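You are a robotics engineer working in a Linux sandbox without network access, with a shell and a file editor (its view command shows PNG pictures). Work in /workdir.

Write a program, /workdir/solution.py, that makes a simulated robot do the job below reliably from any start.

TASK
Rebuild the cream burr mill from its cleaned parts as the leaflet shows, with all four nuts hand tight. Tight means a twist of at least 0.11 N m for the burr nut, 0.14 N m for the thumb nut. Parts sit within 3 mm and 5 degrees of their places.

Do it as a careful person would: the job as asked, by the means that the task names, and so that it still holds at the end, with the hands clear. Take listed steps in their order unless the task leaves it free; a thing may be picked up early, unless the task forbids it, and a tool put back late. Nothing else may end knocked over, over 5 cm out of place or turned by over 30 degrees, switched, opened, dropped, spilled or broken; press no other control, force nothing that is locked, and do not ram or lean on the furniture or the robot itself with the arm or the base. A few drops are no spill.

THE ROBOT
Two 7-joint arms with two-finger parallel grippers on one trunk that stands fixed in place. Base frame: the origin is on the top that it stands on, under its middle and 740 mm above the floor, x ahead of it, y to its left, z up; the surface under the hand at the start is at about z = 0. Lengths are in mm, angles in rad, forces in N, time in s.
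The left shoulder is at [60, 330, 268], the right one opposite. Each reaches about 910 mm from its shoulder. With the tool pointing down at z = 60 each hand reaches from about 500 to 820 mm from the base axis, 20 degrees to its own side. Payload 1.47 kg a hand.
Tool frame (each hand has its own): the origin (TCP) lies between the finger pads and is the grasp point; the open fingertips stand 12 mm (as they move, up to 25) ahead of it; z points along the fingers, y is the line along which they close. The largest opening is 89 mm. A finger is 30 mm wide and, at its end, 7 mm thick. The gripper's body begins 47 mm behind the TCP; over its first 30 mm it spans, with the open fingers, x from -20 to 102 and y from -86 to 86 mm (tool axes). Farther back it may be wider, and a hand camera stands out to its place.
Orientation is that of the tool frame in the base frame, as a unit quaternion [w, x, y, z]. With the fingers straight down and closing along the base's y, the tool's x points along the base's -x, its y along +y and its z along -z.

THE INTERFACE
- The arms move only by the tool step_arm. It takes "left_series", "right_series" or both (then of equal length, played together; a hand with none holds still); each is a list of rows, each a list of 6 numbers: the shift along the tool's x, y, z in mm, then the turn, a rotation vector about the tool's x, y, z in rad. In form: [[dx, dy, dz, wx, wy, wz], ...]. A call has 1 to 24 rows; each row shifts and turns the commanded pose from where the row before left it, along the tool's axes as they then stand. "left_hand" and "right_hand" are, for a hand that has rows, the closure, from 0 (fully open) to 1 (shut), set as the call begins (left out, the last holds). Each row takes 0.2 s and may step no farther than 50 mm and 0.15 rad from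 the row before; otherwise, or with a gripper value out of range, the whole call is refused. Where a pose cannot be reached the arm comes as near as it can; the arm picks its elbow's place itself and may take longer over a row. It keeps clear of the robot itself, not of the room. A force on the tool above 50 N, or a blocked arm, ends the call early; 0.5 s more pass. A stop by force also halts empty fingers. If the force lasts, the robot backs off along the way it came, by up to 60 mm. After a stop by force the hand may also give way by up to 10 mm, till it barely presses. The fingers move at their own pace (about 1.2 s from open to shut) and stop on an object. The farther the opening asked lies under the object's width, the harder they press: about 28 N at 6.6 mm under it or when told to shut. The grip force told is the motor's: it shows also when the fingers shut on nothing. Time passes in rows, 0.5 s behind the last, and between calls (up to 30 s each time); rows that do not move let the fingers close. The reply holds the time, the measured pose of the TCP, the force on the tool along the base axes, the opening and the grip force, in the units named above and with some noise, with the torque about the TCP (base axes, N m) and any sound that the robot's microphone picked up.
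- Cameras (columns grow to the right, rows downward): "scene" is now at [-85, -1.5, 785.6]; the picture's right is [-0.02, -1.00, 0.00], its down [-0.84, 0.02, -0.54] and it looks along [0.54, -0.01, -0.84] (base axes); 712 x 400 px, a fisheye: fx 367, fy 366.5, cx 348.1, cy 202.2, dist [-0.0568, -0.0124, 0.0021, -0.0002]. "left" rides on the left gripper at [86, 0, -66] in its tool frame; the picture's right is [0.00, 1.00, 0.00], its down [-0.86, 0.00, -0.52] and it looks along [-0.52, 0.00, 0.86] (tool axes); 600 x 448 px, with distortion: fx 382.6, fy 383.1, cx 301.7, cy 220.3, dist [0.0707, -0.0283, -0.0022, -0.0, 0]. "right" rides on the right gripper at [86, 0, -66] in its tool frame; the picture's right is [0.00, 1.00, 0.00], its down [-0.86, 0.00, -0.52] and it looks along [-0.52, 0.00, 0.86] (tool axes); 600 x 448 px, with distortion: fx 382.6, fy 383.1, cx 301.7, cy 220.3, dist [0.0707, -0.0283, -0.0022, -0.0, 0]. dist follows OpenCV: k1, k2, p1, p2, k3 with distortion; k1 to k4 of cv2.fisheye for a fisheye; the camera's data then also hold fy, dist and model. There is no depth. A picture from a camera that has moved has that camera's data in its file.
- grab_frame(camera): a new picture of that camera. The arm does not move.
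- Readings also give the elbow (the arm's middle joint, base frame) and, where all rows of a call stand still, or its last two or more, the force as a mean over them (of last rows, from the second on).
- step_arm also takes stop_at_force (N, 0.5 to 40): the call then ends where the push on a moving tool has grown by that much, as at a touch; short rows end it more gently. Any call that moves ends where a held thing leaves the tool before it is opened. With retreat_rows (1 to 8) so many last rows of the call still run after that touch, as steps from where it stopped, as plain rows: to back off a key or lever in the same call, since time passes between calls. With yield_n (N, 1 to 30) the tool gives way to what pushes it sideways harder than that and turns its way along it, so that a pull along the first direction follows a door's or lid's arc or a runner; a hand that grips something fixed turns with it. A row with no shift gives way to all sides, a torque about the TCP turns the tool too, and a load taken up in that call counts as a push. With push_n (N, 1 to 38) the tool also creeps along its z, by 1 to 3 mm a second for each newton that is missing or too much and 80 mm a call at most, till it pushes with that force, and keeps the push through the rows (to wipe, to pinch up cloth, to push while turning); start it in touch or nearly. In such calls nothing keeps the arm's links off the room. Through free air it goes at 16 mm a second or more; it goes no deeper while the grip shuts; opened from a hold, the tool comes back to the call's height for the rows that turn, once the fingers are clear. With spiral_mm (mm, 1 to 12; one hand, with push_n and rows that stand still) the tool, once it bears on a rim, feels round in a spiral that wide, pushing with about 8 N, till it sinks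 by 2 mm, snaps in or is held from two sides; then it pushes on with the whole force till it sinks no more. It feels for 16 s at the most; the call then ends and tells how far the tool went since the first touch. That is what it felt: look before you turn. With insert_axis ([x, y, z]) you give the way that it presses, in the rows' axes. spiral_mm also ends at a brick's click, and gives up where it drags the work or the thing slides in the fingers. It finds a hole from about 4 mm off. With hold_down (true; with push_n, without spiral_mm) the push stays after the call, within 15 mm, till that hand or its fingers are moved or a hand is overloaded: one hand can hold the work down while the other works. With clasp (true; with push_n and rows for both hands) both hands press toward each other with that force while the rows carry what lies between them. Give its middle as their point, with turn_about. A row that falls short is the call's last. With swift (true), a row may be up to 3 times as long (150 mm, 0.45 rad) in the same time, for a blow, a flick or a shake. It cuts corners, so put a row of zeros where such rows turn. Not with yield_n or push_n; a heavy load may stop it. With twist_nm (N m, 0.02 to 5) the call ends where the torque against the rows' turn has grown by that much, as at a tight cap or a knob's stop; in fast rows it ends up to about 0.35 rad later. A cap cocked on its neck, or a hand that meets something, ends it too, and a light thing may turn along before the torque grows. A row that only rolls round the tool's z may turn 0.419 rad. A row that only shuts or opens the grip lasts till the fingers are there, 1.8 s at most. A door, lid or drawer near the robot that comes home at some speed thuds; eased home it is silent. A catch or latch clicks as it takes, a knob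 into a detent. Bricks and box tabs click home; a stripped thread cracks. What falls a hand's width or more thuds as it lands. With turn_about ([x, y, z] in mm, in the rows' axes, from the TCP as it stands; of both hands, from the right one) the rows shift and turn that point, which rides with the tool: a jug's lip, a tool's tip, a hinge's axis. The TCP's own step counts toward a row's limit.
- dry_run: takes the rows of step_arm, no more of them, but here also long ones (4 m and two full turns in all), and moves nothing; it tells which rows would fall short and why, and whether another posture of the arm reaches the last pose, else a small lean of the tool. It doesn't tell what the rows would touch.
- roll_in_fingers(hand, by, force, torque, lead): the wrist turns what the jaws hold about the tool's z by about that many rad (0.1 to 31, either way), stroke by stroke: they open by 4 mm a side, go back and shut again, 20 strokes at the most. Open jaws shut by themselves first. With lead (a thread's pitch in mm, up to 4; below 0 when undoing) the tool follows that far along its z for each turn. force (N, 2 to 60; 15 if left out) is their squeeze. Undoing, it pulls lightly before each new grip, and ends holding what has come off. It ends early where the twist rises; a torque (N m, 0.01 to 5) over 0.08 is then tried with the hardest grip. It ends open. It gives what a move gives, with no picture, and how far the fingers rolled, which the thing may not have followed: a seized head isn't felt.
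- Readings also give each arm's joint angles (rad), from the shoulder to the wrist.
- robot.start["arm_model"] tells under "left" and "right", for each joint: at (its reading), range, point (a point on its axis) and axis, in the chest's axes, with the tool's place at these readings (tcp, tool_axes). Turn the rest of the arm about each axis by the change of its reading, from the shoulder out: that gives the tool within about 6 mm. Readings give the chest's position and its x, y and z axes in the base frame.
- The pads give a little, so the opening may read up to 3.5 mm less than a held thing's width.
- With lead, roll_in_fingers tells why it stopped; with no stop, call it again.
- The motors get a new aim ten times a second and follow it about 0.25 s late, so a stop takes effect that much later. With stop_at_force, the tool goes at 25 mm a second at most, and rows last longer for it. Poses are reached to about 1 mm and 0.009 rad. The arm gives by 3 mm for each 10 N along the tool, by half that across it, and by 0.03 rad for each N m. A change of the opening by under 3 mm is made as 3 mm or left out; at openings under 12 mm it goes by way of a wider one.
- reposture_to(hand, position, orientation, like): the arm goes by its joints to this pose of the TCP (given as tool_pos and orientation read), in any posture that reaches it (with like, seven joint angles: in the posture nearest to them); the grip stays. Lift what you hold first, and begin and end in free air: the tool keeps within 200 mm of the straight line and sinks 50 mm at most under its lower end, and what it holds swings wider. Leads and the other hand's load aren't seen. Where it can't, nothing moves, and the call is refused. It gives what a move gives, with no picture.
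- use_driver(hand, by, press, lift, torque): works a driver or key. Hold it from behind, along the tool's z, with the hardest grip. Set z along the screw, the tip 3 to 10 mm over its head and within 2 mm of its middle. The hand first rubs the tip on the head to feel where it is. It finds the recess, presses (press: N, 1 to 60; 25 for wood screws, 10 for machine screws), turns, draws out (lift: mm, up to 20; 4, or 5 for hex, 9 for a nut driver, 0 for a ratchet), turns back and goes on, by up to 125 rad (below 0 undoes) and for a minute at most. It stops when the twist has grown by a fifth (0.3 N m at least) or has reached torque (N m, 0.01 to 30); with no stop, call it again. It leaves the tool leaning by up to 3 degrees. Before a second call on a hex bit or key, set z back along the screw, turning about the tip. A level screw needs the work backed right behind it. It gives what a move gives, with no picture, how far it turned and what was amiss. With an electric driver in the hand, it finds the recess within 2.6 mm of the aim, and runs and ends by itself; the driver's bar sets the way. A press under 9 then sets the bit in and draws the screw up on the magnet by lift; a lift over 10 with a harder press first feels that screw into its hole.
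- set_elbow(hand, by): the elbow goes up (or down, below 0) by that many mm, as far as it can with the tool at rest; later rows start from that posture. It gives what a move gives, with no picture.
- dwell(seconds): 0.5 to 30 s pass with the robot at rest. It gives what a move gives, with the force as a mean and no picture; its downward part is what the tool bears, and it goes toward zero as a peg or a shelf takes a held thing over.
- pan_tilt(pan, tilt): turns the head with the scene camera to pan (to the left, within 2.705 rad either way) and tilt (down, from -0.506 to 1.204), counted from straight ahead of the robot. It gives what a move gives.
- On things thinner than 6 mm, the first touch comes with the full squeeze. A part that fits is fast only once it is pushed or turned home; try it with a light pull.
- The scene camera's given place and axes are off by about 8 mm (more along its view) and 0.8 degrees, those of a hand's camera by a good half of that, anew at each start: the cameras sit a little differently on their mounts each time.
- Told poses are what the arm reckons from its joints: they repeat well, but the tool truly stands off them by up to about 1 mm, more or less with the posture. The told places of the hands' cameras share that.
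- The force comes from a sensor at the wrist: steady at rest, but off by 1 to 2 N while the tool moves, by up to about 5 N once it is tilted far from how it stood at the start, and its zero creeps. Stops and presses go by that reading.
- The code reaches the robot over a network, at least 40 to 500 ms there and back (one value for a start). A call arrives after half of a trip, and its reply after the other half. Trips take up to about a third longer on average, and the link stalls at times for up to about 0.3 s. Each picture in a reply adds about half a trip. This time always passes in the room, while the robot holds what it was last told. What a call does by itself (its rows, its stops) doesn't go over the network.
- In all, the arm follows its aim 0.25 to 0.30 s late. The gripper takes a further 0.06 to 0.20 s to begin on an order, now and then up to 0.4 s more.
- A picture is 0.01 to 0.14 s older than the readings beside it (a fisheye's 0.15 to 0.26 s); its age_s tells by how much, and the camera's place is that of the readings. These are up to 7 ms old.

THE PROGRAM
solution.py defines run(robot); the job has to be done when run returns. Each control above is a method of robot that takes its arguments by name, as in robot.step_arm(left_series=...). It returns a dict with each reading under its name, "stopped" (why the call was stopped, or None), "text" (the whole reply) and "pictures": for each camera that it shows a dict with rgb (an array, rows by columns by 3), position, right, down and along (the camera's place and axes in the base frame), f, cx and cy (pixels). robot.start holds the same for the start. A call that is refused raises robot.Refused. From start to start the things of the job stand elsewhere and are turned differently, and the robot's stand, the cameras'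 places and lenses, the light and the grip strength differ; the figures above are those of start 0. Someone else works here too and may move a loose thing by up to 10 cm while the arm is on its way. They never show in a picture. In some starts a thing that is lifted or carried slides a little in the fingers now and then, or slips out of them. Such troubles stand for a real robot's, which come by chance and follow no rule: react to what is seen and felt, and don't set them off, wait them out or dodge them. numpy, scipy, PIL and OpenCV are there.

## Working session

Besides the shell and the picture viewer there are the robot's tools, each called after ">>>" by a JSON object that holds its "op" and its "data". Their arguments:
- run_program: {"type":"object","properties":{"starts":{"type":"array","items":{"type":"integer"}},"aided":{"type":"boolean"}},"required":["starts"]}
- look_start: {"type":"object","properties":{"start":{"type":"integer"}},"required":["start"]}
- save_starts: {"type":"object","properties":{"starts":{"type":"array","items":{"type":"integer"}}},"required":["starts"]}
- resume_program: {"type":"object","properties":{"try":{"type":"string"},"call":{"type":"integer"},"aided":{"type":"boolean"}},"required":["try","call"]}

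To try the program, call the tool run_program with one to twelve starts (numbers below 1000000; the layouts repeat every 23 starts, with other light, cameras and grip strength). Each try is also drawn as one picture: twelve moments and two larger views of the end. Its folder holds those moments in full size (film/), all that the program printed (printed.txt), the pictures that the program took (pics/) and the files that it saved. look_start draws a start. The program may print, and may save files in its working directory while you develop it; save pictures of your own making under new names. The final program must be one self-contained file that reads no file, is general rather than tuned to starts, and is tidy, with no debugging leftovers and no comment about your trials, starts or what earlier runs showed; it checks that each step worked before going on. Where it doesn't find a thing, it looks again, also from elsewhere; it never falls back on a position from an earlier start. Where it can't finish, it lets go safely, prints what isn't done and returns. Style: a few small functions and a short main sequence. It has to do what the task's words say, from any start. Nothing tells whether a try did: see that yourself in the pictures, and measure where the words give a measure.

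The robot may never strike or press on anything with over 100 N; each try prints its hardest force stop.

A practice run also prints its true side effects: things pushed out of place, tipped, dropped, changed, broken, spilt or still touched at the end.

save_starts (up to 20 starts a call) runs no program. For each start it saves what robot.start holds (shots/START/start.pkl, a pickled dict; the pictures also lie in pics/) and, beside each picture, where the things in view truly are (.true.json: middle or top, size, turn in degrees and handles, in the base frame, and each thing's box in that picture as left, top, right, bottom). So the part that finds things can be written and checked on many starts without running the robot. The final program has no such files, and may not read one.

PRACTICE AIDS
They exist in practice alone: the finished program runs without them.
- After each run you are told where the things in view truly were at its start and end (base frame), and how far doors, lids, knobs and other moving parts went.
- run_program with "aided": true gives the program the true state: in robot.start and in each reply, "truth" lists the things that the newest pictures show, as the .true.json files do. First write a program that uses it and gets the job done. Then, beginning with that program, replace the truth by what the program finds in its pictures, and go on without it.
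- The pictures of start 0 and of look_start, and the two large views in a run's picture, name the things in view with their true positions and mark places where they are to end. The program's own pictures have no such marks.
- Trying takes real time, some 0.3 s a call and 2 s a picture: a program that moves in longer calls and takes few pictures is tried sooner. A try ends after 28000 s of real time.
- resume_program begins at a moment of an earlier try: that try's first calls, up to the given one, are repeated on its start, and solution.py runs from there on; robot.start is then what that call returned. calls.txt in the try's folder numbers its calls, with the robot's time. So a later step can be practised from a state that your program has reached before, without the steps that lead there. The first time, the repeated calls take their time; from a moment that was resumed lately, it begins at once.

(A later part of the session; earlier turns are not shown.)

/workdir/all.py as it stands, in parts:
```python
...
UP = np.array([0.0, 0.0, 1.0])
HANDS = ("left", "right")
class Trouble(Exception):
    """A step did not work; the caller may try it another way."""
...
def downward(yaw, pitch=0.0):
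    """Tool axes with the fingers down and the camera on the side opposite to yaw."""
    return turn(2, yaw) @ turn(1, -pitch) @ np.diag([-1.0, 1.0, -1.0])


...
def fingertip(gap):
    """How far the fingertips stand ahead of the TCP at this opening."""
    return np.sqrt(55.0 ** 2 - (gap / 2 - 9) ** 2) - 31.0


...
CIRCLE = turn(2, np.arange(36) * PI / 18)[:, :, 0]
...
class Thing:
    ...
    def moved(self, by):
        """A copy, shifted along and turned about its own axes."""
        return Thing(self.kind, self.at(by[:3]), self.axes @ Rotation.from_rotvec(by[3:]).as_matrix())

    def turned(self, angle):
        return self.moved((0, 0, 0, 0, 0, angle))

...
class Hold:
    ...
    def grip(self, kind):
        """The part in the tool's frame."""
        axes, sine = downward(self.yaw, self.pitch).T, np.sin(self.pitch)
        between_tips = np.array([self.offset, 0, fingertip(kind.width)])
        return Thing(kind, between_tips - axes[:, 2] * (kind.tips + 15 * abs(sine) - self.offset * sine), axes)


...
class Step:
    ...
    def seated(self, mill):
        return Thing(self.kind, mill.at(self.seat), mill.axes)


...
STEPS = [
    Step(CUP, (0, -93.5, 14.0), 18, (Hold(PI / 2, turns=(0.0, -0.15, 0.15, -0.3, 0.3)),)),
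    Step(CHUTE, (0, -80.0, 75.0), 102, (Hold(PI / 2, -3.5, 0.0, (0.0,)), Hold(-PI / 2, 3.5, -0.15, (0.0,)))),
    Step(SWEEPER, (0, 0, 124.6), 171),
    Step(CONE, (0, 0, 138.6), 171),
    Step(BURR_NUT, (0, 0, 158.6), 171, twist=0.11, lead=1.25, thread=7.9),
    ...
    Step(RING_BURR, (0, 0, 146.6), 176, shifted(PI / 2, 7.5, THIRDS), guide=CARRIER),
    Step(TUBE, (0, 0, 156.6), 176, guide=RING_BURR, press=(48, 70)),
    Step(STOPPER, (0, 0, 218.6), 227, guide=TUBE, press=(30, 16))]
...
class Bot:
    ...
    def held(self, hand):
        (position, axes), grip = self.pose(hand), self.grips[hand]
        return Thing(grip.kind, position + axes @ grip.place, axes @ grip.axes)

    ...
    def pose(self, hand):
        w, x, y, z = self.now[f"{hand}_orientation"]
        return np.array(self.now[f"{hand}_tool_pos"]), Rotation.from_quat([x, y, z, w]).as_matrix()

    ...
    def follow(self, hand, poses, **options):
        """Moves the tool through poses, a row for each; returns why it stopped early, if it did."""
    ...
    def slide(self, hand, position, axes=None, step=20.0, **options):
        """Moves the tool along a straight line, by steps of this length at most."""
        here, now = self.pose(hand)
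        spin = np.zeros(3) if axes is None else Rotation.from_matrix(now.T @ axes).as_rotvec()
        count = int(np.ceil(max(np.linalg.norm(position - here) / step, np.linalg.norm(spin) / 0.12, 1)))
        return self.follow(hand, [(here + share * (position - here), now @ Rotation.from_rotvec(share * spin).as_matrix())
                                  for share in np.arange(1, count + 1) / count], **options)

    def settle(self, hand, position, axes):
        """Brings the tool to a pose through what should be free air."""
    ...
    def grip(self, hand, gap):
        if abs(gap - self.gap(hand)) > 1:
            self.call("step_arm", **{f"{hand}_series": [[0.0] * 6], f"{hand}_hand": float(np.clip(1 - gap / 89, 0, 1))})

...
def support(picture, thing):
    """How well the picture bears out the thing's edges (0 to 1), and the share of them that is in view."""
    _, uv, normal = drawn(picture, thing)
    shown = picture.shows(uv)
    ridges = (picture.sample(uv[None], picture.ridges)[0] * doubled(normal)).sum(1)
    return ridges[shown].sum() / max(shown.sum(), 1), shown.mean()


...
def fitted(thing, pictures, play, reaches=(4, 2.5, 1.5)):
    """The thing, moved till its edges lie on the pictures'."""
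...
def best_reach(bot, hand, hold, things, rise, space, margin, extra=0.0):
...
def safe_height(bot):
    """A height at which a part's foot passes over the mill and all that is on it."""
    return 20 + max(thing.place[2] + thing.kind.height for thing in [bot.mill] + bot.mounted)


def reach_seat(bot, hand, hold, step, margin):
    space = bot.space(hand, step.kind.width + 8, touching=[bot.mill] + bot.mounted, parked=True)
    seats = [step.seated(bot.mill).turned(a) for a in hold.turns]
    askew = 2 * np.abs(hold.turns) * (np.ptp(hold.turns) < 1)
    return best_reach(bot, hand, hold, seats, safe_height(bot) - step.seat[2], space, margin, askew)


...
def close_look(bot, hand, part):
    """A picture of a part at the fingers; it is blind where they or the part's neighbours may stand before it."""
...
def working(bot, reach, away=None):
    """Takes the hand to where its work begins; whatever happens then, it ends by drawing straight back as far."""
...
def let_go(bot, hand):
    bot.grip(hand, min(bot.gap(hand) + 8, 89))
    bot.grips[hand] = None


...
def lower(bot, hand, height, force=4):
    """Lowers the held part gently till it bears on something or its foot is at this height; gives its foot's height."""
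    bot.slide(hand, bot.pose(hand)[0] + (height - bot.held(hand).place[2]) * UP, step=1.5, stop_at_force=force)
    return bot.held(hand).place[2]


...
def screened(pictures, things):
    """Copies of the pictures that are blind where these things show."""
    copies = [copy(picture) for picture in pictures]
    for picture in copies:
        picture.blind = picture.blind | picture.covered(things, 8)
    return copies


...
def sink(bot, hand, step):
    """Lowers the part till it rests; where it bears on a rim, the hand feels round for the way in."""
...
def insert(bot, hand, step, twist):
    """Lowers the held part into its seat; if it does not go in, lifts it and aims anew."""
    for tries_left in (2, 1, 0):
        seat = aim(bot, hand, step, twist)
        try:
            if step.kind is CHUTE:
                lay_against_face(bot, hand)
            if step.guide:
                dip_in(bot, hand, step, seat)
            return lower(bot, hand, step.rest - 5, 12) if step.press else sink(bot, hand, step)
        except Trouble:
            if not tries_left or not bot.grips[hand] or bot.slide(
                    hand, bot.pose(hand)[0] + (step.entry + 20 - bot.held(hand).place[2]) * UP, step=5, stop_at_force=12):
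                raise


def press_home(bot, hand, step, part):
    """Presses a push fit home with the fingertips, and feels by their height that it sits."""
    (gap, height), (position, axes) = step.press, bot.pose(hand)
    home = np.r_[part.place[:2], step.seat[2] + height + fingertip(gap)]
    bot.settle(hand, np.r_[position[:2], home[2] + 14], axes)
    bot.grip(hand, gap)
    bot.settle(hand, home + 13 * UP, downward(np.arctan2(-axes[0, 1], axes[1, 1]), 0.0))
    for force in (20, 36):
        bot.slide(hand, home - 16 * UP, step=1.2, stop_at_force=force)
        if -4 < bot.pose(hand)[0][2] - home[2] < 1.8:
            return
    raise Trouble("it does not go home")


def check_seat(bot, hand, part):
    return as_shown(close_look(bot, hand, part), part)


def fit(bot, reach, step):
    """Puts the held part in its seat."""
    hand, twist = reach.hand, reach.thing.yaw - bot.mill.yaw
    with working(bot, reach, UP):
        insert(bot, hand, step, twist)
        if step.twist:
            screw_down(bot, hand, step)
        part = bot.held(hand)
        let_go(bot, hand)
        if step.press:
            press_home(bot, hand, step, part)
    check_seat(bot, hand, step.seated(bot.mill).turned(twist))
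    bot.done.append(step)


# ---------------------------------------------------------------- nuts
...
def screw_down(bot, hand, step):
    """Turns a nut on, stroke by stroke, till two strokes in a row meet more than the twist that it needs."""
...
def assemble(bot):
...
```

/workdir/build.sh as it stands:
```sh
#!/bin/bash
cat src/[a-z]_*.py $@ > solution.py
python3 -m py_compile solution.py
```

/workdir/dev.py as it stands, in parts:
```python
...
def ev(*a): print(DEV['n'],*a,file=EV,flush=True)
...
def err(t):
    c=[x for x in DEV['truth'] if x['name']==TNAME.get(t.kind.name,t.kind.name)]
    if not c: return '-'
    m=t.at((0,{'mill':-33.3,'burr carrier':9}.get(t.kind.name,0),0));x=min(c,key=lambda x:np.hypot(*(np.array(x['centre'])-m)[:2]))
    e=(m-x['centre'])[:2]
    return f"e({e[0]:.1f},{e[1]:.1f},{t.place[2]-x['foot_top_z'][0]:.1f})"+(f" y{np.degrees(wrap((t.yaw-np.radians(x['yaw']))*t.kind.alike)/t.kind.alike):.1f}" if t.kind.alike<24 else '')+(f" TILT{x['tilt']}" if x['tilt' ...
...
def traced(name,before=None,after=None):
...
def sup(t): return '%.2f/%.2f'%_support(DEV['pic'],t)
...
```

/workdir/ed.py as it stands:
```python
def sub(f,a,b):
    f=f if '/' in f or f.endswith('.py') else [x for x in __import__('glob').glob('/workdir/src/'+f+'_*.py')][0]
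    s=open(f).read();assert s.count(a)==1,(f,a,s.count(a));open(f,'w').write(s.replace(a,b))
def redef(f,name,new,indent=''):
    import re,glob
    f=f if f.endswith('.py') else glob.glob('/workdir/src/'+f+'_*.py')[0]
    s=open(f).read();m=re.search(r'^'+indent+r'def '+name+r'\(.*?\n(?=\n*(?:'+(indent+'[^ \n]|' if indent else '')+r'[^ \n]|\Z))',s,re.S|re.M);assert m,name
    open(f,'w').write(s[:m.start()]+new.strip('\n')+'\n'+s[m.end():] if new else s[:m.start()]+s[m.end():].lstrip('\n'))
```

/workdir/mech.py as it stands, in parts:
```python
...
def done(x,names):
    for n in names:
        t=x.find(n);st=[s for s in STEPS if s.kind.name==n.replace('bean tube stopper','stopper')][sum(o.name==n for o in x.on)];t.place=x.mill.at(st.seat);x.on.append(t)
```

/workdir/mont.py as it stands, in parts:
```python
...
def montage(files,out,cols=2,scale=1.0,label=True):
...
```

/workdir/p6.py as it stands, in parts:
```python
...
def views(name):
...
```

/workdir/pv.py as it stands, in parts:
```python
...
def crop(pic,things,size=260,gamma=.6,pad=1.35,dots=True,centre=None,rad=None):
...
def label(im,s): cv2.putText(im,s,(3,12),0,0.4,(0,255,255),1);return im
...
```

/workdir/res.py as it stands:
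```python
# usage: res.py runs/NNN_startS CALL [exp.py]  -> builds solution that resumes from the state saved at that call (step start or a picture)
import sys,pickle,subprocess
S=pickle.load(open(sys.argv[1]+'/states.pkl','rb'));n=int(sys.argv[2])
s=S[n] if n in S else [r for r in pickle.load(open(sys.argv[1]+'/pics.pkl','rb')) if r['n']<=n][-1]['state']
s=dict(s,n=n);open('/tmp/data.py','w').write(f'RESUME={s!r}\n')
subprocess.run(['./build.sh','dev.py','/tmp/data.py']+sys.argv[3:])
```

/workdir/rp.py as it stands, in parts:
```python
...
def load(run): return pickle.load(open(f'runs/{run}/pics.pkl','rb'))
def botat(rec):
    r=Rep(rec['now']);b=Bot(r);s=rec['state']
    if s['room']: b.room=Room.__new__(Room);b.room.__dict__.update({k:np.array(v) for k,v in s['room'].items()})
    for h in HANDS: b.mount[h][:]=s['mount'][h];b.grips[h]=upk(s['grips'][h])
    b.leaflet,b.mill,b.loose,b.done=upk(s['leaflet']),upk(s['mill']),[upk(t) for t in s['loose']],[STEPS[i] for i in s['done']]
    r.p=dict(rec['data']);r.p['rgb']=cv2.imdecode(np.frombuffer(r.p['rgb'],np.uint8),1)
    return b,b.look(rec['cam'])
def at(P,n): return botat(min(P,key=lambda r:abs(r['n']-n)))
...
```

>>> {"op": "resume_program", "data": {"try": "030_start2", "call": 896, "aided": true}}

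```text
start 2: the program ran to its end; ended at 1817 s after 64 calls; force stops 0; side effects: none; picture: runs/036_start2/film.png
truly, at the start (base frame, mm): burr mill middle [416.0, -218.0, 86.0], turned -106.0 degrees; dosing cup middle [135.0, -108.0, 26.0], turned -9.0 degrees; chute middle [544.0, -63.0, 17.0], turned 77.0 degrees; sweeper wheel middle [317.0, -91.0, 7.0], turned -90.0 degrees; cone burr middle [184.0, -222.0, 10.0], turned 46.0 degrees; burr carrier middle [354.0, -415.0, 8.0], turned 48.0 degrees; spacer middle [448.0, -506.0, 8.0], turned 155.0 degrees; bean tube middle [422.0, 234.0, 35.0], turned -76.0 degrees; bean tube stopper middle [328.0, 176.0, 15.0], turned 106.0 degrees; burr nut middle [177.0, 42.0, 9.0], turned 14.0 degrees; thumb nut middle [374.0, -593.0, 13.0], turned 116.0 degrees; thumb nut middle [363.0, -646.0, 13.0], turned 77.0 degrees; leaflet middle [583.0, -607.0, 133.0], turned -93.0 degrees
truly, at the end (base frame, mm): burr mill middle [415.0, -219.0, 86.0], turned -106.0 degrees; dosing cup middle [356.0, -202.0, 40.0], turned -125.0 degrees; chute middle [370.0, -207.0, 92.0], turned -106.0 degrees; sweeper wheel middle [447.0, -228.0, 132.0], turned -91.0 degrees; cone burr middle [447.0, -228.0, 149.0], turned 85.0 degrees; burr carrier middle [440.0, -235.0, 149.0], turned 134.0 degrees; ring burr middle [447.0, -228.0, 158.0], turned 140.0 degrees; spacer middle [490.0, -241.0, 133.0], turned -84.0 degrees; spacer middle [437.0, -186.0, 133.0], turned -7.0 degrees; spacer middle [416.0, -259.0, 133.0], turned -114.0 degrees; bean tube middle [449.0, -223.0, 196.0], turned -105.0 degrees; bean tube stopper middle [328.0, 176.0, 15.0], turned 106.0 degrees; burr nut middle [447.0, -228.0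, 168.0], turned 133.0 degrees; thumb nut middle [415.0, -259.0, 158.0], turned 176.0 degrees; thumb nut middle [489.0, -240.0, 158.0], turned 60.0 degrees; thumb nut middle [436.0, -185.0, 158.0], turned 150.0 degrees
stopper: the arm did not keep to its way (stopped (right hand): the held thing left the tool; the commanded pose is now the measured one); trying again
,assemble)(b)
                                   ~~~~~~~~~~~~~~~~~~~~~~~~~~~~~~~~~^^^
  File "solution.py", line 1801, in resumed
    assemble(b)
    ~~~~~~~~^^^
  File "solution.py", line 1678, in assemble
    recover(bot, [bot.last_seen] + [bot.pose(hand)[0] * (1, 1, 0) for hand in HANDS if bot.pose(hand)[0][2] < 500])
    ~~~~~~~^^^^^^^^^^^^^^^^^^^^^^^^^^^^^^^^^^^^^^^^^^^^^^^^^^^^^^^^^^^^^^^^^^^^^^^^^^^^^^^^^^^^^^^^^^^^^^^^^^^^^^^^
  File "solution.py", line 1796, in recover
    def recover(b,p): raise RuntimeError('stop')
                      ^^^^^^^^^^^^^^^^^^^^^^^^^^
RuntimeError: stop
```

```bash
cd /workdir && cut -c1-260 runs/036_start2/ev.txt | sed -n '14,80p'; grep -E "push_n|': 14" runs/036_start2/log.txt | sed 's/q \[[^]]*\]//' | cut -c1-230
```

```text
925  took 58.1 23.3 [-0.9 -0.1  0.5]
933   grip [-0.   0.1 -0. ] t0 e(-0.3,0.1,-0.2) 0.43/0.57
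933   mill [ 0.  -0.7  0. ] e(1.6,0.7,0.0) y-0.2 0.70/0.39 seat [-0.4 -0.3  0.6]
936   grip [ 0.  -0.  -0.1] t1 e(-0.2,0.9,-0.4) TILT1 0.41/0.57
936   mill [0.1 0.  0. ] e(1.8,0.8,0.0) y-0.2 0.70/0.41 seat [-0.3 -0.5  0.6]
942   grip [-0.6 -0.2 -1.1] t0 e(-0.8,1.0,-0.3) TILT1 0.36/0.60
944   grip [-0.3 -0.1 -0.5] t0 e(-1.1,1.0,-0.8) TILT1 0.37/0.60
944    work 8 0 z 164.7 164.2 F [-2.2  2.   5.9] ([165.0, 236.0], 1, [449.0, -229.0, 201.0])
946   grip [-0.6  0.   1.1] t0 e(-1.0,0.5,1.2) TILT3 0.35/0.58
946    work 8 1.0 z 163.1 164.2 F [-3.5  1.5  9.3] ([163.0, 237.0], 3, [449.0, -228.0, 200.0])
948   grip [ 0.  -0.  -0.2] t0 e(-1.1,0.3,1.3) TILT3 0.33/0.58
948    work 8 1.0 z 163.5 163.3 F [-2.5  2.3  7.7] ([162.0, 236.0], 3, [449.0, -228.0, 199.0])
950   grip [0.1 0.  0.7] t0 e(-0.9,0.5,1.5) TILT3 0.33/0.57
950    work 12 1.0 z 161.8 162.5 F [-2.7  2.4 12. ] ([161.0, 235.0], 3, [449.0, -228.0, 198.0])
952   grip [-0.2 -0.1  0.2] t0 e(-1.3,0.4,2.3) TILT4 0.28/0.57
952    work 12 1.0 z 162.1 162.3 F [-2.6  2.5 11.8] ([160.0, 235.0], 4, [450.0, -228.0, 197.0])
954   grip [-3.1 -0.8  1.7] t3 e(-3.3,0.3,0.8) TILT4 0.36/0.56
954    work 18 1.0 z 155.1 156.8 F [-4.6  1.  17.9] ([156.0, 232.0], 4, [450.0, -228.0, 194.0])
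957   seat [-1.9 -0.1  1.1] t4 e(-3.1,0.4,1.7) TILT4 0.37/1.00
957 STEP 14 stopper t=1813 real=276
957  take right pitch 0.0 cost 0.3 [327.5 178.9]
959 ! reposture_to stopped (right hand): the held thing left the tool
959   x take the arm did not keep to its way (stopped (right hand): the held thing left the tool; the commanded pose is now the measured one)
959   x carry_out the arm did not keep to its way (stopped (right hand): the held thing left the tool; the commanded pose is now the measured one)
959 Traceback (most recent call last):
  File "solution.py", line 1673, in assemble
    carry_out(bot, step)
    ~~~~~~~~~^^^^^^^^^^^
  File "solution.py", line 1745, in g
    try: r=f(*a,**k)
           ~^^^^^^^^
  File "solution.py", line 1661, in carry_out
    take(bot, part, pick)
    ~~~~^^^^^^^^^^^^^^^^^
  File "solution.py", line 1745, in g
    try: r=f(*a,**k)
           ~^^^^^^^^
  File "solution.py", line 1350, in take
    with working(bot, reach):
         ~~~~~~~^^^^^^^^^^^^
    return next(self.gen)
  File "solution.py", line 1304, in working
    bot.travel(hand, reach.posture)
    ~~~~~~~~~~^^^^^^^^^^^^^^^^^^^^^
  File "solution.py", line 848, in travel
    self.stretch(hand, q)
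    ~~~~~~~~~~~~^^^^^^^^^
  File "solution.py", line 841, in stretch
    raise Blocked(f"the arm did not keep to its way ({stopped})")
<run_path>.Blocked: the arm did not keep to its way (stopped (right hand): the held thing left the tool; the commanded pose is now the measured one)

During handling of the above exception, another exception occurred:

Traceback (most recent call last):
  File "solution.py", line 1775, in run
    b=Bot(robot);restore(b,RESUME);globals().get('resumed',assemble)(b)
                                   ~~~~~~~~~~~~~~~~~~~~~~~~~~~~~~~~~^^^
  File "solution.py", line 1801, in resumed
    assemble(b)
    ~~~~~~~~^^^
  File "solution.py", line 1678, in assemble
    recover(bot, [bot.last_seen] + [bot.pose(hand)[0] * (1, 1, 0) for hand in HANDS if bot.pose(hand)[0][2] < 500])
    ~~~~~~~^^^^^^^^^^^^^^^^^^^^^^^^^^^^^^^^^^^^^^^^^^^^^^^^^^^^^^^^^^^^^^^^^^^^^^^^^^^^^^^^^^^^^^^^^^^^^^^^^^^^^^^^
  File "solution.py", line 1796, in recover
    def recover(b,p): raise RuntimeError('stop')
                      ^^^^^^^^^^^^^^^^^^^^^^^^^^
903 1709.6 step_arm {'left_series': (20, [-0.02, 0.28, 9.67, 0.0, -0.07, -0.0]), 'stop_at_force': 14} [ -6.7  -4.9 186.5] F [-0.8 -0.3 -1. ] Tz 0.01 gap 49.0 22.4  
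941 1770.3 step_arm {'right_series': (20, [-5.8, -0.25, 10.63, 0.0, 0.06, -0.01]), 'stop_at_force': 14} [  0.1   1.1 226.7] F [-1.4  2.1  4. ] Tz 0.01 gap 58.1 23.1  
943 1776.6 step_arm {'right_series': (24, [0.0, 0.0, 0.0, 0.0, 0.0, 0.0]), 'push_n': 8} [  0.1   1.1 226.7] F [-2.2  2.   5.9] Tz 0.02 gap 58.1 23.4  
945 1782.9 step_arm {'right_series': (24, [0.0, 0.0, -0.0, 0.0, 0.0, 0.0]), 'push_n': 8} [ -0.5   1.5 225.6] F [-3.5  1.5  9.3] Tz 0.0 gap 58.1 23.5  
947 1789.2 step_arm {'right_series': (24, [0.0, 0.0, 0.0, 0.0, 0.0, 0.0]), 'push_n': 8} [ -0.5   1.4 224.9] F [-2.5  2.3  7.7] Tz 0.01 gap 58.1 22.9  
949 1795.5 step_arm {'right_series': (24, [0.0, 0.0, 0.0, 0.0, 0.0, 0.0]), 'push_n': 12} [ -0.6   1.2 223.4] F [-2.7  2.4 12. ] Tz 0.0 gap 58.1 22.9  
951 1801.8 step_arm {'right_series': (24, [0.0, -0.0, -0.0, 0.0, 0.0, 0.0]), 'push_n': 12} [ -0.8   1.9 223. ] F [-2.6  2.5 11.8] Tz -0.01 gap 58.1 23.1  
953 1808.1 step_arm {'right_series': (24, [0.0, 0.0, 0.0, 0.0, 0.0, 0.0]), 'push_n': 18} [ -1.6   2.5 215.8] F [-4.6  1.  17.9] Tz 0.02 gap 58.1 23.4  
```

```bash
cd /workdir && ls *.png | head -50; python3 - <<'E'
import pickle
for run in ('005_start2','006_start2'):
    P=pickle.load(open(f'runs/{run}/pics.pkl','rb'));print([t for t,_,_ in P])
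E
ls runs/003* runs/004* runs/002* runs/001* | head -60
```

```text
['scene', 'scene', 'scene', 'scene', 'scene', 'scene', 'scene', 'scene', 'milltop', 'milltop', 'milltop', 'milltop', 'milltop', 'milltop', 'milltop', 'milltop', 'milltop', 'milltop', 'milltop', 'milltop', 'millfront', 'millfront', 'millfront', 'millfront', 'millfront', 'chute', 'chute', 'chute', 'sweeper', 'sweeper', 'sweeper', 'cup', 'cup', 'nut', 'nut', 'nut', 'stopper', 'stopper', 'stopper', 'tube', 'tube', 'tube']
['fingers', 'fingers', 'fingers', 'fingers', 'sweeper_above', 'sweeper_at', 'sweeper_held', 'sweeper_side', 'sweeper_side', 'cone_above', 'cone_at', 'cone_held', 'cone_side', 'cone_side', 'ring_above', 'ring_at', 'ring_held', 'ring_side', 'ring_side', 'carrier_above', 'carrier_at', 'carrier_held', 'carrier_side', 'carrier_side', 'spacer_above', 'spacer_at', 'spacer_held', 'spacer_side', 'spacer_side', 'thumb_above', 'thumb_at', 'thumb_held', 'thumb_side', 'thumb_side', 'nut_above', 'nut_at', 'nut_held', 'nut_side', 'stopper_above', 'stopper_at', 'stopper_held', 'stopper_side', 'tube_above', 'tube_at', 'tube_held', 'tube_side', 'chute_above', 'chute_at', 'chute_held', 'chute_side']
runs/002_start1:
pics

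runs/004_start6:
calls.txt
film
film.png
leaf.pkl
pics
printed.txt
solution.pyls: cannot access '*.png': No such file or directory
ls: cannot access 'runs/003*': No such file or directory
ls: cannot access 'runs/001*': No such file or directory
```

```bash
cd /workdir && python3 - <<'E'
from p6 import *
ims=[]
for name in ('ring','tube','stopper'):
    V=views(name)
    for tag,pic,t,play in [v for v in V if v[0].endswith(('side','above'))][:3]: ims.append(label(crop(pic,[t],500,pad=1.0,dots=False),tag))
montage(ims,'/tmp/v.png',4)
L=pickle.load(open('runs/004_start6/leaf.pkl','rb'));print(type(L),len(L))
E
ls runs/004_start6/pics | head -30
```

```text
000_left.json
000_left.png
000_right.json
000_right.png
000_scene.json
000_scene.png
002_right.json
002_right.png
004_right.json
004_right.png
007_right.json
007_right.png
009_right.json
009_right.png
011_right.json
011_right.png
014_right.json
014_right.png
016_right.json
016_right.png
018_right.json
018_right.pngTraceback (most recent call last):
  File "<stdin>", line 4, in <module>
  File "/workdir/p6.py", line 21, in views
    if pic.inside(uv,50) and pic.shows(uv) and np.linalg.norm(pic.camera()[0]-t.middle)<260 and not T[0].hides(t.place[None],pic.camera()[0])[0]: out.append((tag,pic,t,False))
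       ^^^^^^^^^^
AttributeError: 'Picture' object has no attribute 'inside'
```

```bash
cd /workdir && sed -i 's/if pic.inside(uv,50) and pic.shows(uv)/if pic.shows(uv)/' p6.py && python3 - <<'E'
from p6 import *
ims=[]
for name in ('ring','tube','stopper'):
    V=views(name)
    for tag,pic,t,play in [v for v in V if v[0].endswith(('side','above'))][:3]: ims.append(label(crop(pic,[t],450,pad=1.0,dots=False),tag))
montage(ims,'/tmp/v.png',4)
montage([cv2.resize(cv2.imread(f'runs/004_start6/pics/{n:03d}_right.png'),None,fx=.6,fy=.6) for n in (2,4,7,9,11,14,16,18)],'/tmp/w.png',4)
E
```

```text
(no output)
```

View /tmp/v.png

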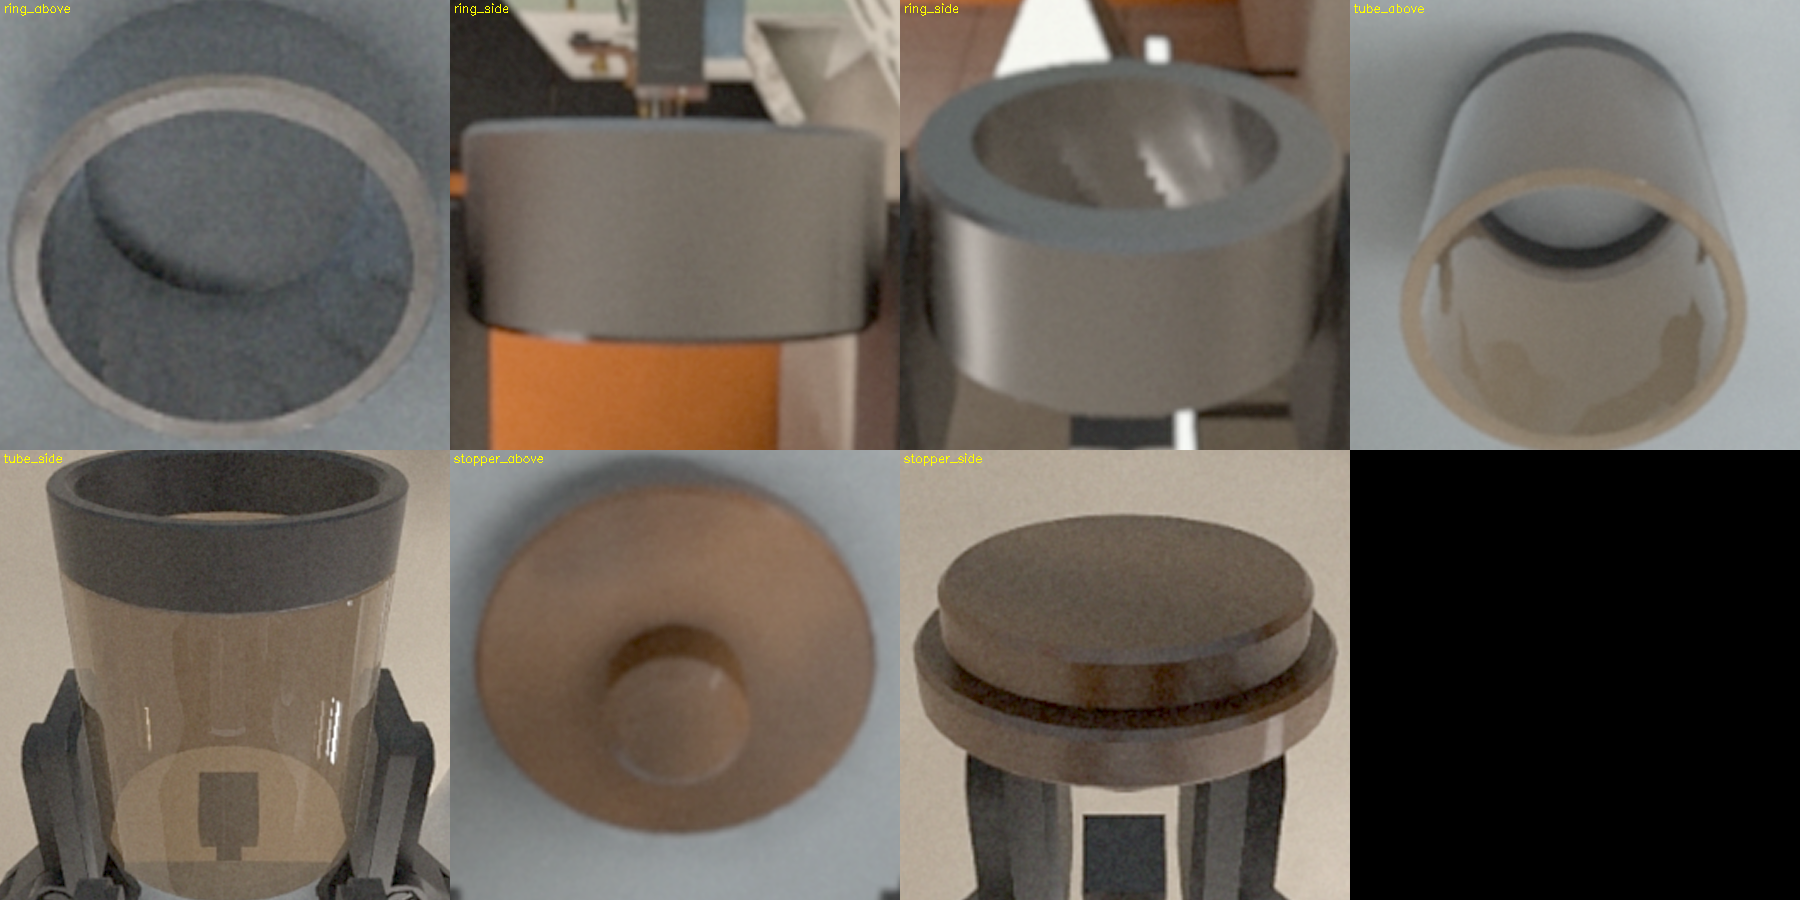

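View /tmp/w.png

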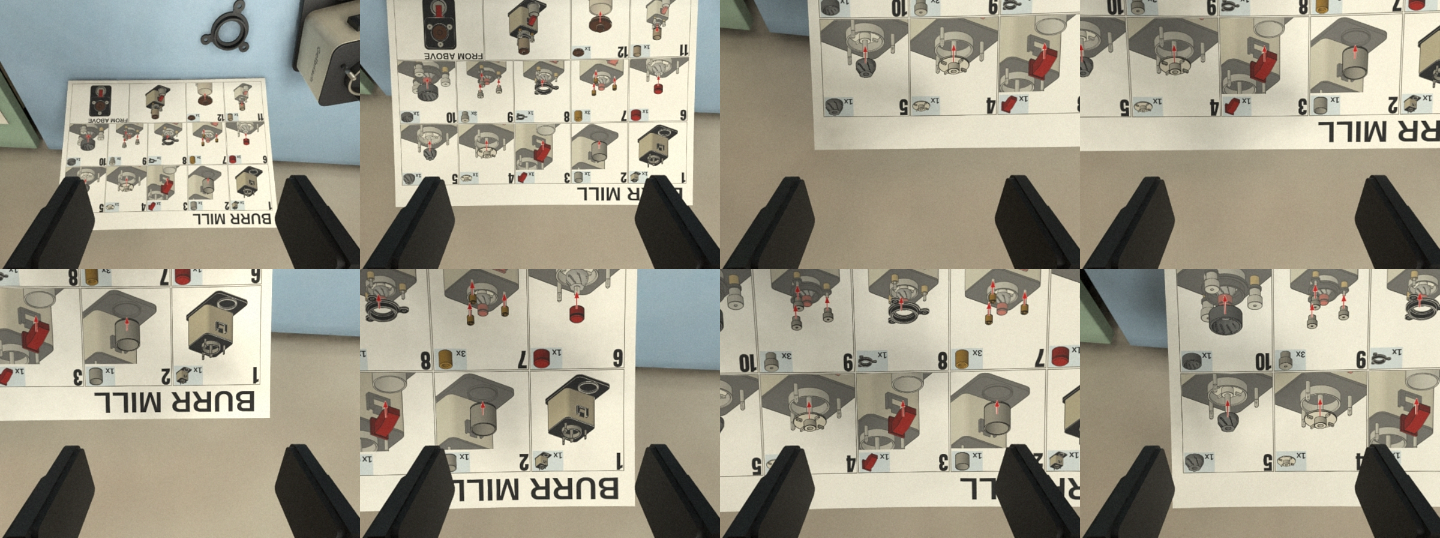

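```bash
cd /workdir && python3 - <<'E'
from rp import *
for run,lo,hi in (('036_start2',905,960),('035_start2',905,960),('034_start2',905,1012),('030_start2',900,975)):
  print(run)
  for r in load(run):
    if lo<r['n']<hi and r['cam'] in HANDS:
        T={x['name']:x for x in r['now']['truth']}
        if 'ring burr' in T: print(' ',r['n'],r['tag'],*[(k[-4:],T[k]['centre'],T[k]['foot_top_z'],T[k]['tilt'],T[k]['yaw']) for k in ('ring burr','bean tube','bean tube stopper') if k in T and T[k]['centre'][2]>100])
print(T['ring burr'],T['bean tube'])
E
```

```text
036_start2
  906 check_grip ('burr', [448.0, -228.0, 157.0], [146.0, 168.0], 0, 124.0)
  909 check_seat ('burr', [448.0, -228.0, 157.0], [146.0, 168.0], 0, 124.0)
  916 spotted ('burr', [448.0, -228.0, 157.0], [146.0, 168.0], 0, 124.0)
  919 spotted ('burr', [448.0, -228.0, 157.0], [146.0, 168.0], 0, 124.0)
  922 spotted ('burr', [448.0, -228.0, 157.0], [146.0, 168.0], 0, 124.0)
  924 take ('burr', [448.0, -228.0, 157.0], [146.0, 168.0], 0, 124.0)
  933 check_grip ('burr', [448.0, -228.0, 157.0], [146.0, 168.0], 0, 124.0) ('tube', [447.0, -228.0, 230.0], [195.0, 265.0], 0, -122.0)
  936 check_grip ('burr', [448.0, -228.0, 157.0], [146.0, 168.0], 0, 124.0) ('tube', [448.0, -228.0, 226.0], [190.0, 261.0], 1, -122.0)
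  942 check_grip ('burr', [448.0, -228.0, 157.0], [146.0, 168.0], 0, 123.0) ('tube', [449.0, -229.0, 201.0], [165.0, 236.0], 1, -122.0)
  944 check_grip ('burr', [448.0, -228.0, 157.0], [146.0, 168.0], 0, 123.0) ('tube', [449.0, -229.0, 201.0], [165.0, 236.0], 1, -122.0)
  946 check_grip ('burr', [447.0, -228.0, 157.0], [146.0, 168.0], 0, 123.0) ('tube', [449.0, -228.0, 200.0], [163.0, 237.0], 3, -122.0)
  948 check_grip ('burr', [447.0, -228.0, 157.0], [146.0, 168.0], 0, 123.0) ('tube', [449.0, -228.0, 199.0], [162.0, 236.0], 3, -122.0)
  950 check_grip ('burr', [447.0, -228.0, 157.0], [146.0, 168.0], 0, 123.0) ('tube', [449.0, -228.0, 198.0], [161.0, 235.0], 3, -122.0)
  952 check_grip ('burr', [447.0, -228.0, 157.0], [146.0, 168.0], 0, 123.0) ('tube', [450.0, -228.0, 197.0], [160.0, 235.0], 4, -122.0)
  954 check_grip ('burr', [447.0, -228.0, 157.0], [146.0, 168.0], 0, 123.0) ('tube', [450.0, -228.0, 194.0], [156.0, 232.0], 4, -122.0)
  957 check_seat ('burr', [447.0, -228.0, 157.0], [146.0, 168.0], 0, 123.0) ('tube', [450.0, -228.0, 194.0], [156.0, 232.0], 4, -122.0)
035_start2
  906 check_grip ('burr', [448.0, -228.0, 157.0], [146.0, 168.0], 0, 124.0)
  909 check_seat ('burr', [448.0, -228.0, 157.0], [146.0, 168.0], 0, 124.0)
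  916 spotted ('burr', [448.0, -228.0, 157.0], [146.0, 168.0], 0, 124.0)
  919 spotted ('burr', [448.0, -228.0, 157.0], [146.0, 168.0], 0, 124.0)
  922 spotted ('burr', [448.0, -228.0, 157.0], [146.0, 168.0], 0, 124.0)
  924 take ('burr', [448.0, -228.0, 157.0], [146.0, 168.0], 0, 124.0)
  933 check_grip ('burr', [448.0, -228.0, 157.0], [146.0, 168.0], 0, 124.0) ('tube', [448.0, -228.0, 231.0], [196.0, 266.0], 0, -122.0)
  935 check_grip ('burr', [448.0, -228.0, 157.0], [146.0, 168.0], 0, 124.0) ('tube', [448.0, -228.0, 225.0], [190.0, 260.0], 0, -122.0)
  939 check_grip ('burr', [447.0, -228.0, 157.0], [146.0, 168.0], 0, 124.0) ('tube', [448.0, -227.0, 200.0], [164.0, 236.0], 1, -122.0)
  953 photograph ('burr', [447.0, -227.0, 157.0], [146.0, 168.0], 0, 125.0) ('tube', [448.0, -226.0, 192.0], [157.0, 228.0], 1, -121.0)
  958 photograph ('burr', [447.0, -227.0, 157.0], [146.0, 168.0], 0, 125.0) ('tube', [448.0, -226.0, 192.0], [157.0, 228.0], 1, -121.0)
034_start2
  906 check_grip ('burr', [448.0, -228.0, 157.0], [146.0, 168.0], 0, 124.0)
  909 check_seat ('burr', [448.0, -228.0, 157.0], [146.0, 168.0], 0, 124.0)
  916 spotted ('burr', [448.0, -228.0, 157.0], [146.0, 168.0], 0, 124.0)
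  919 spotted ('burr', [448.0, -228.0, 157.0], [146.0, 168.0], 0, 124.0)
  922 spotted ('burr', [448.0, -228.0, 157.0], [146.0, 168.0], 0, 124.0)
  924 take ('burr', [448.0, -228.0, 157.0], [146.0, 168.0], 0, 124.0)
  933 check_grip ('burr', [448.0, -228.0, 157.0], [146.0, 168.0], 0, 124.0) ('tube', [449.0, -229.0, 230.0], [195.0, 265.0], 0, -123.0)
  936 check_grip ('burr', [448.0, -228.0, 157.0], [146.0, 168.0], 0, 124.0) ('tube', [448.0, -227.0, 225.0], [190.0, 261.0], 0, -122.0)
  940 check_grip ('burr', [448.0, -228.0, 157.0], [146.0, 168.0], 0, 124.0) ('tube', [449.0, -227.0, 201.0], [165.0, 236.0], 1, -122.0)
  942 check_grip ('burr', [448.0, -228.0, 157.0], [146.0, 168.0], 0, 124.0) ('tube', [449.0, -227.0, 201.0], [165.0, 236.0], 1, -122.0)
  945 check_seat ('burr', [448.0, -228.0, 157.0], [146.0, 168.0], 0, 124.0) ('tube', [449.0, -227.0, 201.0], [165.0, 236.0], 1, -122.0)
  950 spotted ('burr', [447.0, -228.0, 157.0], [146.0, 168.0], 0, 124.0) ('tube', [451.0, -231.0, 200.0], [162.0, 238.0], 5, -121.0)
  952 spotted ('burr', [447.0, -228.0, 157.0], [146.0, 168.0], 0, 124.0) ('tube', [451.0, -231.0, 200.0], [162.0, 238.0], 5, -121.0)
  955 spotted ('burr', [447.0, -228.0, 157.0], [146.0, 168.0], 0, 124.0) ('tube', [451.0, -231.0, 200.0], [162.0, 238.0], 5, -121.0)
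  957 take ('burr', [447.0, -228.0, 157.0], [146.0, 168.0], 0, 124.0) ('tube', [451.0, -231.0, 200.0], [162.0, 238.0], 5, -121.0)
  966 check_grip ('burr', [447.0, -228.0, 157.0], [146.0, 168.0], 0, 124.0) ('tube', [451.0, -231.0, 200.0], [162.0, 238.0], 5, -121.0) ('pper', [448.0, -228.0, 261.0], [246.0, 276.0], 0, 61.0)
  968 check_grip ('burr', [447.0, -228.0, 157.0], [146.0, 168.0], 0, 124.0) ('tube', [451.0, -231.0, 200.0], [162.0, 238.0], 5, -121.0) ('pper', [449.0, -229.0, 255.0], [239.0, 272.0], 2, 61.0)
  977 check_grip ('burr', [447.0, -228.0, 157.0], [146.0, 168.0], 0, 124.0) ('tube', [451.0, -231.0, 200.0], [162.0, 238.0], 5, -121.0)
  984 spotted ('burr', [447.0, -228.0, 157.0], [146.0, 168.0], 0, 124.0) ('tube', [451.0, -231.0, 200.0], [162.0, 238.0], 5, -121.0)
  986 spotted ('burr', [447.0, -228.0, 157.0], [146.0, 168.0], 0, 124.0) ('tube', [451.0, -231.0, 200.0], [162.0, 238.0], 5, -121.0)
  989 spotted ('burr', [447.0, -228.0, 157.0], [146.0, 168.0], 0, 124.0) ('tube', [451.0, -231.0, 200.0], [162.0, 238.0], 5, -121.0)
  991 take ('burr', [447.0, -228.0, 157.0], [146.0, 168.0], 0, 124.0) ('tube', [451.0, -231.0, 200.0], [162.0, 238.0], 5, -121.0)
  999 check_grip ('burr', [447.0, -228.0, 157.0], [146.0, 168.0], 0, 124.0) ('tube', [451.0, -231.0, 200.0], [162.0, 238.0], 5, -121.0) ('pper', [447.0, -226.0, 263.0], [247.0, 278.0], 0, -1.0)
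  1001 check_grip ('burr', [447.0, -228.0, 157.0], [146.0, 168.0], 0, 124.0) ('tube', [451.0, -231.0, 200.0], [162.0, 238.0], 5, -121.0) ('pper', [451.0, -231.0, 256.0], [239.0, 273.0], 2, -1.0)
  1007 check_grip ('burr', [447.0, -227.0, 157.0], [146.0, 168.0], 0, 124.0) ('tube', [451.0, -230.0, 199.0], [162.0, 237.0], 5, -121.0) ('pper', [453.0, -232.0, 243.0], [226.0, 259.0], 2, -1.0)
  1009 check_grip ('burr', [447.0, -228.0, 169.0], [157.0, 182.0], 2, 124.0) ('tube', [449.0, -230.0, 212.0], [175.0, 248.0], 3, -121.0) ('pper', [451.0, -230.0, 255.0], [240.0, 270.0], 1, -1.0)
030_start2
  905 check_seat ('burr', [447.0, -227.0, 161.0], [145.0, 178.0], 12, 123.0)
  912 spotted ('burr', [447.0, -227.0, 161.0], [145.0, 178.0], 12, 123.0)
  915 spotted ('burr', [447.0, -227.0, 161.0], [145.0, 178.0], 12, 123.0)
  918 spotted ('burr', [447.0, -227.0, 161.0], [145.0, 178.0], 12, 123.0)
  920 take ('burr', [447.0, -227.0, 161.0], [145.0, 178.0], 12, 123.0)
  930 locate ('burr', [447.0, -227.0, 161.0], [145.0, 178.0], 12, 123.0) ('tube', [448.0, -228.0, 230.0], [195.0, 265.0], 0, -122.0)
  933 locate ('burr', [447.0, -227.0, 161.0], [145.0, 178.0], 12, 123.0) ('tube', [449.0, -228.0, 224.0], [189.0, 259.0], 0, -122.0)
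  940 check_seat ('burr', [447.0, -228.0, 157.0], [146.0, 168.0], 0, 125.0) ('tube', [448.0, -227.0, 193.0], [156.0, 230.0], 3, -122.0)
  945 spotted ('burr', [447.0, -228.0, 157.0], [146.0, 168.0], 0, 125.0) ('tube', [448.0, -227.0, 193.0], [156.0, 230.0], 3, -122.0)
  948 spotted ('burr', [447.0, -228.0, 157.0], [146.0, 168.0], 0, 125.0) ('tube', [448.0, -227.0, 193.0], [156.0, 230.0], 3, -122.0)
  951 spotted ('burr', [447.0, -228.0, 157.0], [146.0, 168.0], 0, 125.0) ('tube', [448.0, -227.0, 193.0], [156.0, 230.0], 3, -122.0)
  953 take ('burr', [447.0, -228.0, 157.0], [146.0, 168.0], 0, 125.0) ('tube', [448.0, -227.0, 193.0], [156.0, 230.0], 3, -122.0)
  962 locate ('burr', [447.0, -228.0, 157.0], [146.0, 168.0], 0, 125.0) ('tube', [448.0, -227.0, 193.0], [156.0, 230.0], 3, -122.0) ('pper', [448.0, -228.0, 261.0], [246.0, 276.0], 0, 60.0)
  964 locate ('burr', [447.0, -228.0, 157.0], [146.0, 168.0], 0, 125.0) ('tube', [448.0, -227.0, 193.0], [156.0, 230.0], 3, -122.0) ('pper', [449.0, -228.0, 256.0], [241.0, 271.0], 0, 60.0)
  971 check_seat ('burr', [447.0, -227.0, 157.0], [146.0, 168.0], 0, 127.0) ('tube', [447.0, -227.0, 192.0], [157.0, 227.0], 0, -120.0) ('pper', [448.0, -227.0, 234.0], [219.0, 249.0], 0, 62.0)
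{'name': 'ring burr', 'centre': [447.0, -227.0, 157.0], 'size': [49.0, 49.0, 22.0], 'yaw': 127.0, 'tilt': 0, 'foot_top_z': [146.0, 168.0]} {'name': 'bean tube', 'centre': [447.0, -227.0, 192.0], 'size': [58.0, 58.0, 70.0], 'yaw': -120.0, 'tilt': 0, 'foot_top_z': [157.0, 227.0]}
```

```bash
cd /workdir
cat > p13.py <<'E'
from rp import *
import time
ims=[]
def as_seated(pictures,part):
    play=np.array([1.0,1.0,2.0,0.04,0.04,0])
    leans=np.r_[[(0,0)],0.05*CIRCLE[::6,:2]]
    tries=[fitted(part.moved((0,0,rise,*lean,0)),pictures,play,(4,2.5,1.5)) for rise in (0,3,6,9) for lean in leans]
    return sorted(tries,key=lambda t:-support(pictures[-1],t)[0])
for run,ns in (('034_start2',(945,966,968,999,1001)),('036_start2',(957,)),('030_start2',(940,962,964))):
    P=load(run)
    for n in ns:
        rec=[r for r in P if r['n']==n][0];b,p=botat(rec)
        if b.grips[rec['cam']]: p=screened([p],[b.held(rec['cam'])])[0]
        t=[x for x in rec['now']['truth'] if x['name']=='bean tube'][0]
        part=STEPS[13].seated(b.mill);t0=time.time();R=as_seated([p],part);r=R[0]
        print(run,n,'err mid',np.round(r.middle-t['centre'],1),'tilt',round(np.degrees(r.tilt),1),t['tilt'],'top-nom',np.round(r.at(70*UP)-part.at(70*UP),1),[round(support(p,x)[0],2) for x in R[:12:2]],round(support(p,part)[0],2),round(time.time()-t0,1))
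        ims.append(label(crop(p,[r],420,pad=1.15),str(n)))
montage(ims,'/tmp/v.png',4)
E
python3 p13.py
```

```text
034_start2 945 err mid [-0.4  0.7 -1. ] tilt 0.7 1 top-nom [0.1 1.5 8.4] [np.float64(0.41), np.float64(0.4), np.float64(0.32), np.float64(0.3), np.float64(0.27), np.float64(0.23)] 0.08 0.2
034_start2 966 err mid [-3.6  0.7 -2.1] tilt 3.3 5 top-nom [-3.  -4.   6.2] [np.float64(0.29), np.float64(0.28), np.float64(0.26), np.float64(0.24), np.float64(0.2), np.float64(0.19)] 0.14 0.2
034_start2 968 err mid [-0.9  0.6 -3.4] tilt 3.9 5 top-nom [ 2.7 -4.8  5. ] [np.float64(0.33), np.float64(0.3), np.float64(0.28), np.float64(0.27), np.float64(0.26), np.float64(0.25)] 0.12 0.2
034_start2 999 err mid [-0.8  0.3 -1.8] tilt 4.1 5 top-nom [ 3.  -5.2  6.5] [np.float64(0.38), np.float64(0.34), np.float64(0.3), np.float64(0.29), np.float64(0.28), np.float64(0.26)] 0.19 0.2
034_start2 1001 err mid [-1.3  0.5 -3.1] tilt 4.1 5 top-nom [ 4.2 -2.9  5.2] [np.float64(0.37), np.float64(0.33), np.float64(0.32), np.float64(0.32), np.float64(0.3), np.float64(0.3)] 0.23 0.2
036_start2 957 err mid [-0.3  1.   0.1] tilt 3.1 4 top-nom [2.8 1.1 2.5] [np.float64(0.38), np.float64(0.32), np.float64(0.29), np.float64(0.28), np.float64(0.27), np.float64(0.26)] 0.22 0.2
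030_start2 940 err mid [0.4 0.8 0.4] tilt 2.4 3 top-nom [0.5 1.7 1.8] [np.float64(0.41), np.float64(0.35), np.float64(0.34), np.float64(0.33), np.float64(0.31), np.float64(0.3)] 0.19 0.2
030_start2 962 err mid [ 0.4  0.4 -0.7] tilt 2.2 3 top-nom [0.4 1.2 0.6] [np.float64(0.45), np.float64(0.42), np.float64(0.38), np.float64(0.37), np.float64(0.35), np.float64(0.34)] 0.17 0.2
030_start2 964 err mid [ 0.4  0.8 -1.1] tilt 2.2 3 top-nom [0.5 2.1 0.3] [np.float64(0.43), np.float64(0.42), np.float64(0.41), np.float64(0.38), np.float64(0.37), np.float64(0.36)] 0.17 0.2
```

```bash
cd /workdir && python3 - <<'E'
from ed import *
sub('c','press=(48, 70)','press=(51, 70)')
sub('j','''    return best_reach(bot, hand, hold, seats, safe_height(bot) - step.seat[2], space, margin, askew)''',
'''    rise = max(safe_height(bot) - step.seat[2], step.kind.height - step.kind.tips + 25)
    return best_reach(bot, hand, hold, seats, rise, space, margin, askew)''')
sub('k','''            return lower(bot, hand, step.rest - 5, 12) if step.press else sink(bot, hand, step)
''','''            if step.press:
                lower(bot, hand, step.rest - 5, 8)
            else:
                sink(bot, hand, step)
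            return seat
''')
sub('k','''"""Lowers the held part into its seat; if it does not go in, lifts it and aims anew."""''','''"""Lowers the held part into its seat, and gives that; if it does not go in, lifts it and aims anew."""''')
redef('k','press_home','''
def as_seated(picture, part):
    """The part where the picture shows it on the mill: it may sit high, or lean."""
    tries = [fitted(part.moved((0, 0, rise, *lean, 0)), [picture], np.array([1, 1, 2, 0.04, 0.04, 0.03]))
             for rise in (0, 3, 6, 9) for lean in np.r_[[(0, 0)], 0.05 * CIRCLE[::6, :2]]]
    return max(tries, key=lambda t: support(picture, t)[0])


def press_home(bot, hand, step, seat):
    """Presses a push fit home with the fingertips, and feels by their height that it sits."""
    (gap, height), (position, axes) = step.press, bot.pose(hand)
    upright, to_tool = downward(np.arctan2(-axes[0, 1], axes[1, 1])), fingertip(gap) * UP
    home = np.r_[seat.place[:2], step.seat[2] + height] + to_tool
    for force in (24, 36, 36):
        bot.settle(hand, np.r_[bot.pose(hand)[0][:2], home[2] + 18], upright)
        bot.grip(hand, gap)
        top = as_seated(close_look(bot, hand, seat), seat).at(height * UP) + to_tool
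        bot.settle(hand, top + 5 * UP, upright)
        way = np.r_[np.linspace(top + 4 * UP, home - 6 * UP, 14), home - np.outer(np.arange(7, 17), UP)]
        bot.follow(hand, [(point, upright) for point in way], stop_at_force=force)
        if -4 < bot.pose(hand)[0][2] - home[2] < 1.8:
            return
    raise Trouble("it does not go home")
''')
redef('k','check_seat','''
def check_seat(bot, hand, part):
    return as_seated(close_look(bot, hand, part), part)
''')
redef('k','fit','''
def fit(bot, reach, step):
    """Puts the held part in its seat."""
    hand = reach.hand
    with working(bot, reach, UP):
        seat = insert(bot, hand, step, reach.thing.yaw - bot.mill.yaw)
        if step.twist:
            screw_down(bot, hand, step)
        let_go(bot, hand)
        if step.press:
            press_home(bot, hand, step, seat)
    check_seat(bot, hand, replace(step.seated(bot.mill), axes=seat.axes))
    bot.done.append(step)
''')
E
cat > exp.py <<'E'
def recover(b,p): raise RuntimeError('stop')
traced('as_seated',None,lambda x,r,p,t:ev('   seen',r.place-t.place,f't{np.degrees(r.tilt):.0f}',err(r),sup(r)))
def resumed(b):
    h='left';step=STEPS[12];b.now.update(b.robot.dwell(seconds=.5));twist=b.held(h).yaw-b.mill.yaw
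    b.slide(h,b.pose(h)[0]+8*UP);top=b.pose(h)[0]
    insert(b,h,step,twist);let_go(b,h);b.slide(h,top);check_seat(b,h,step.seated(b.mill).turned(twist));b.done.append(step)
    assemble(b)
E
python3 res.py runs/030_start2 896 exp.py
```

```text
(no output)
```

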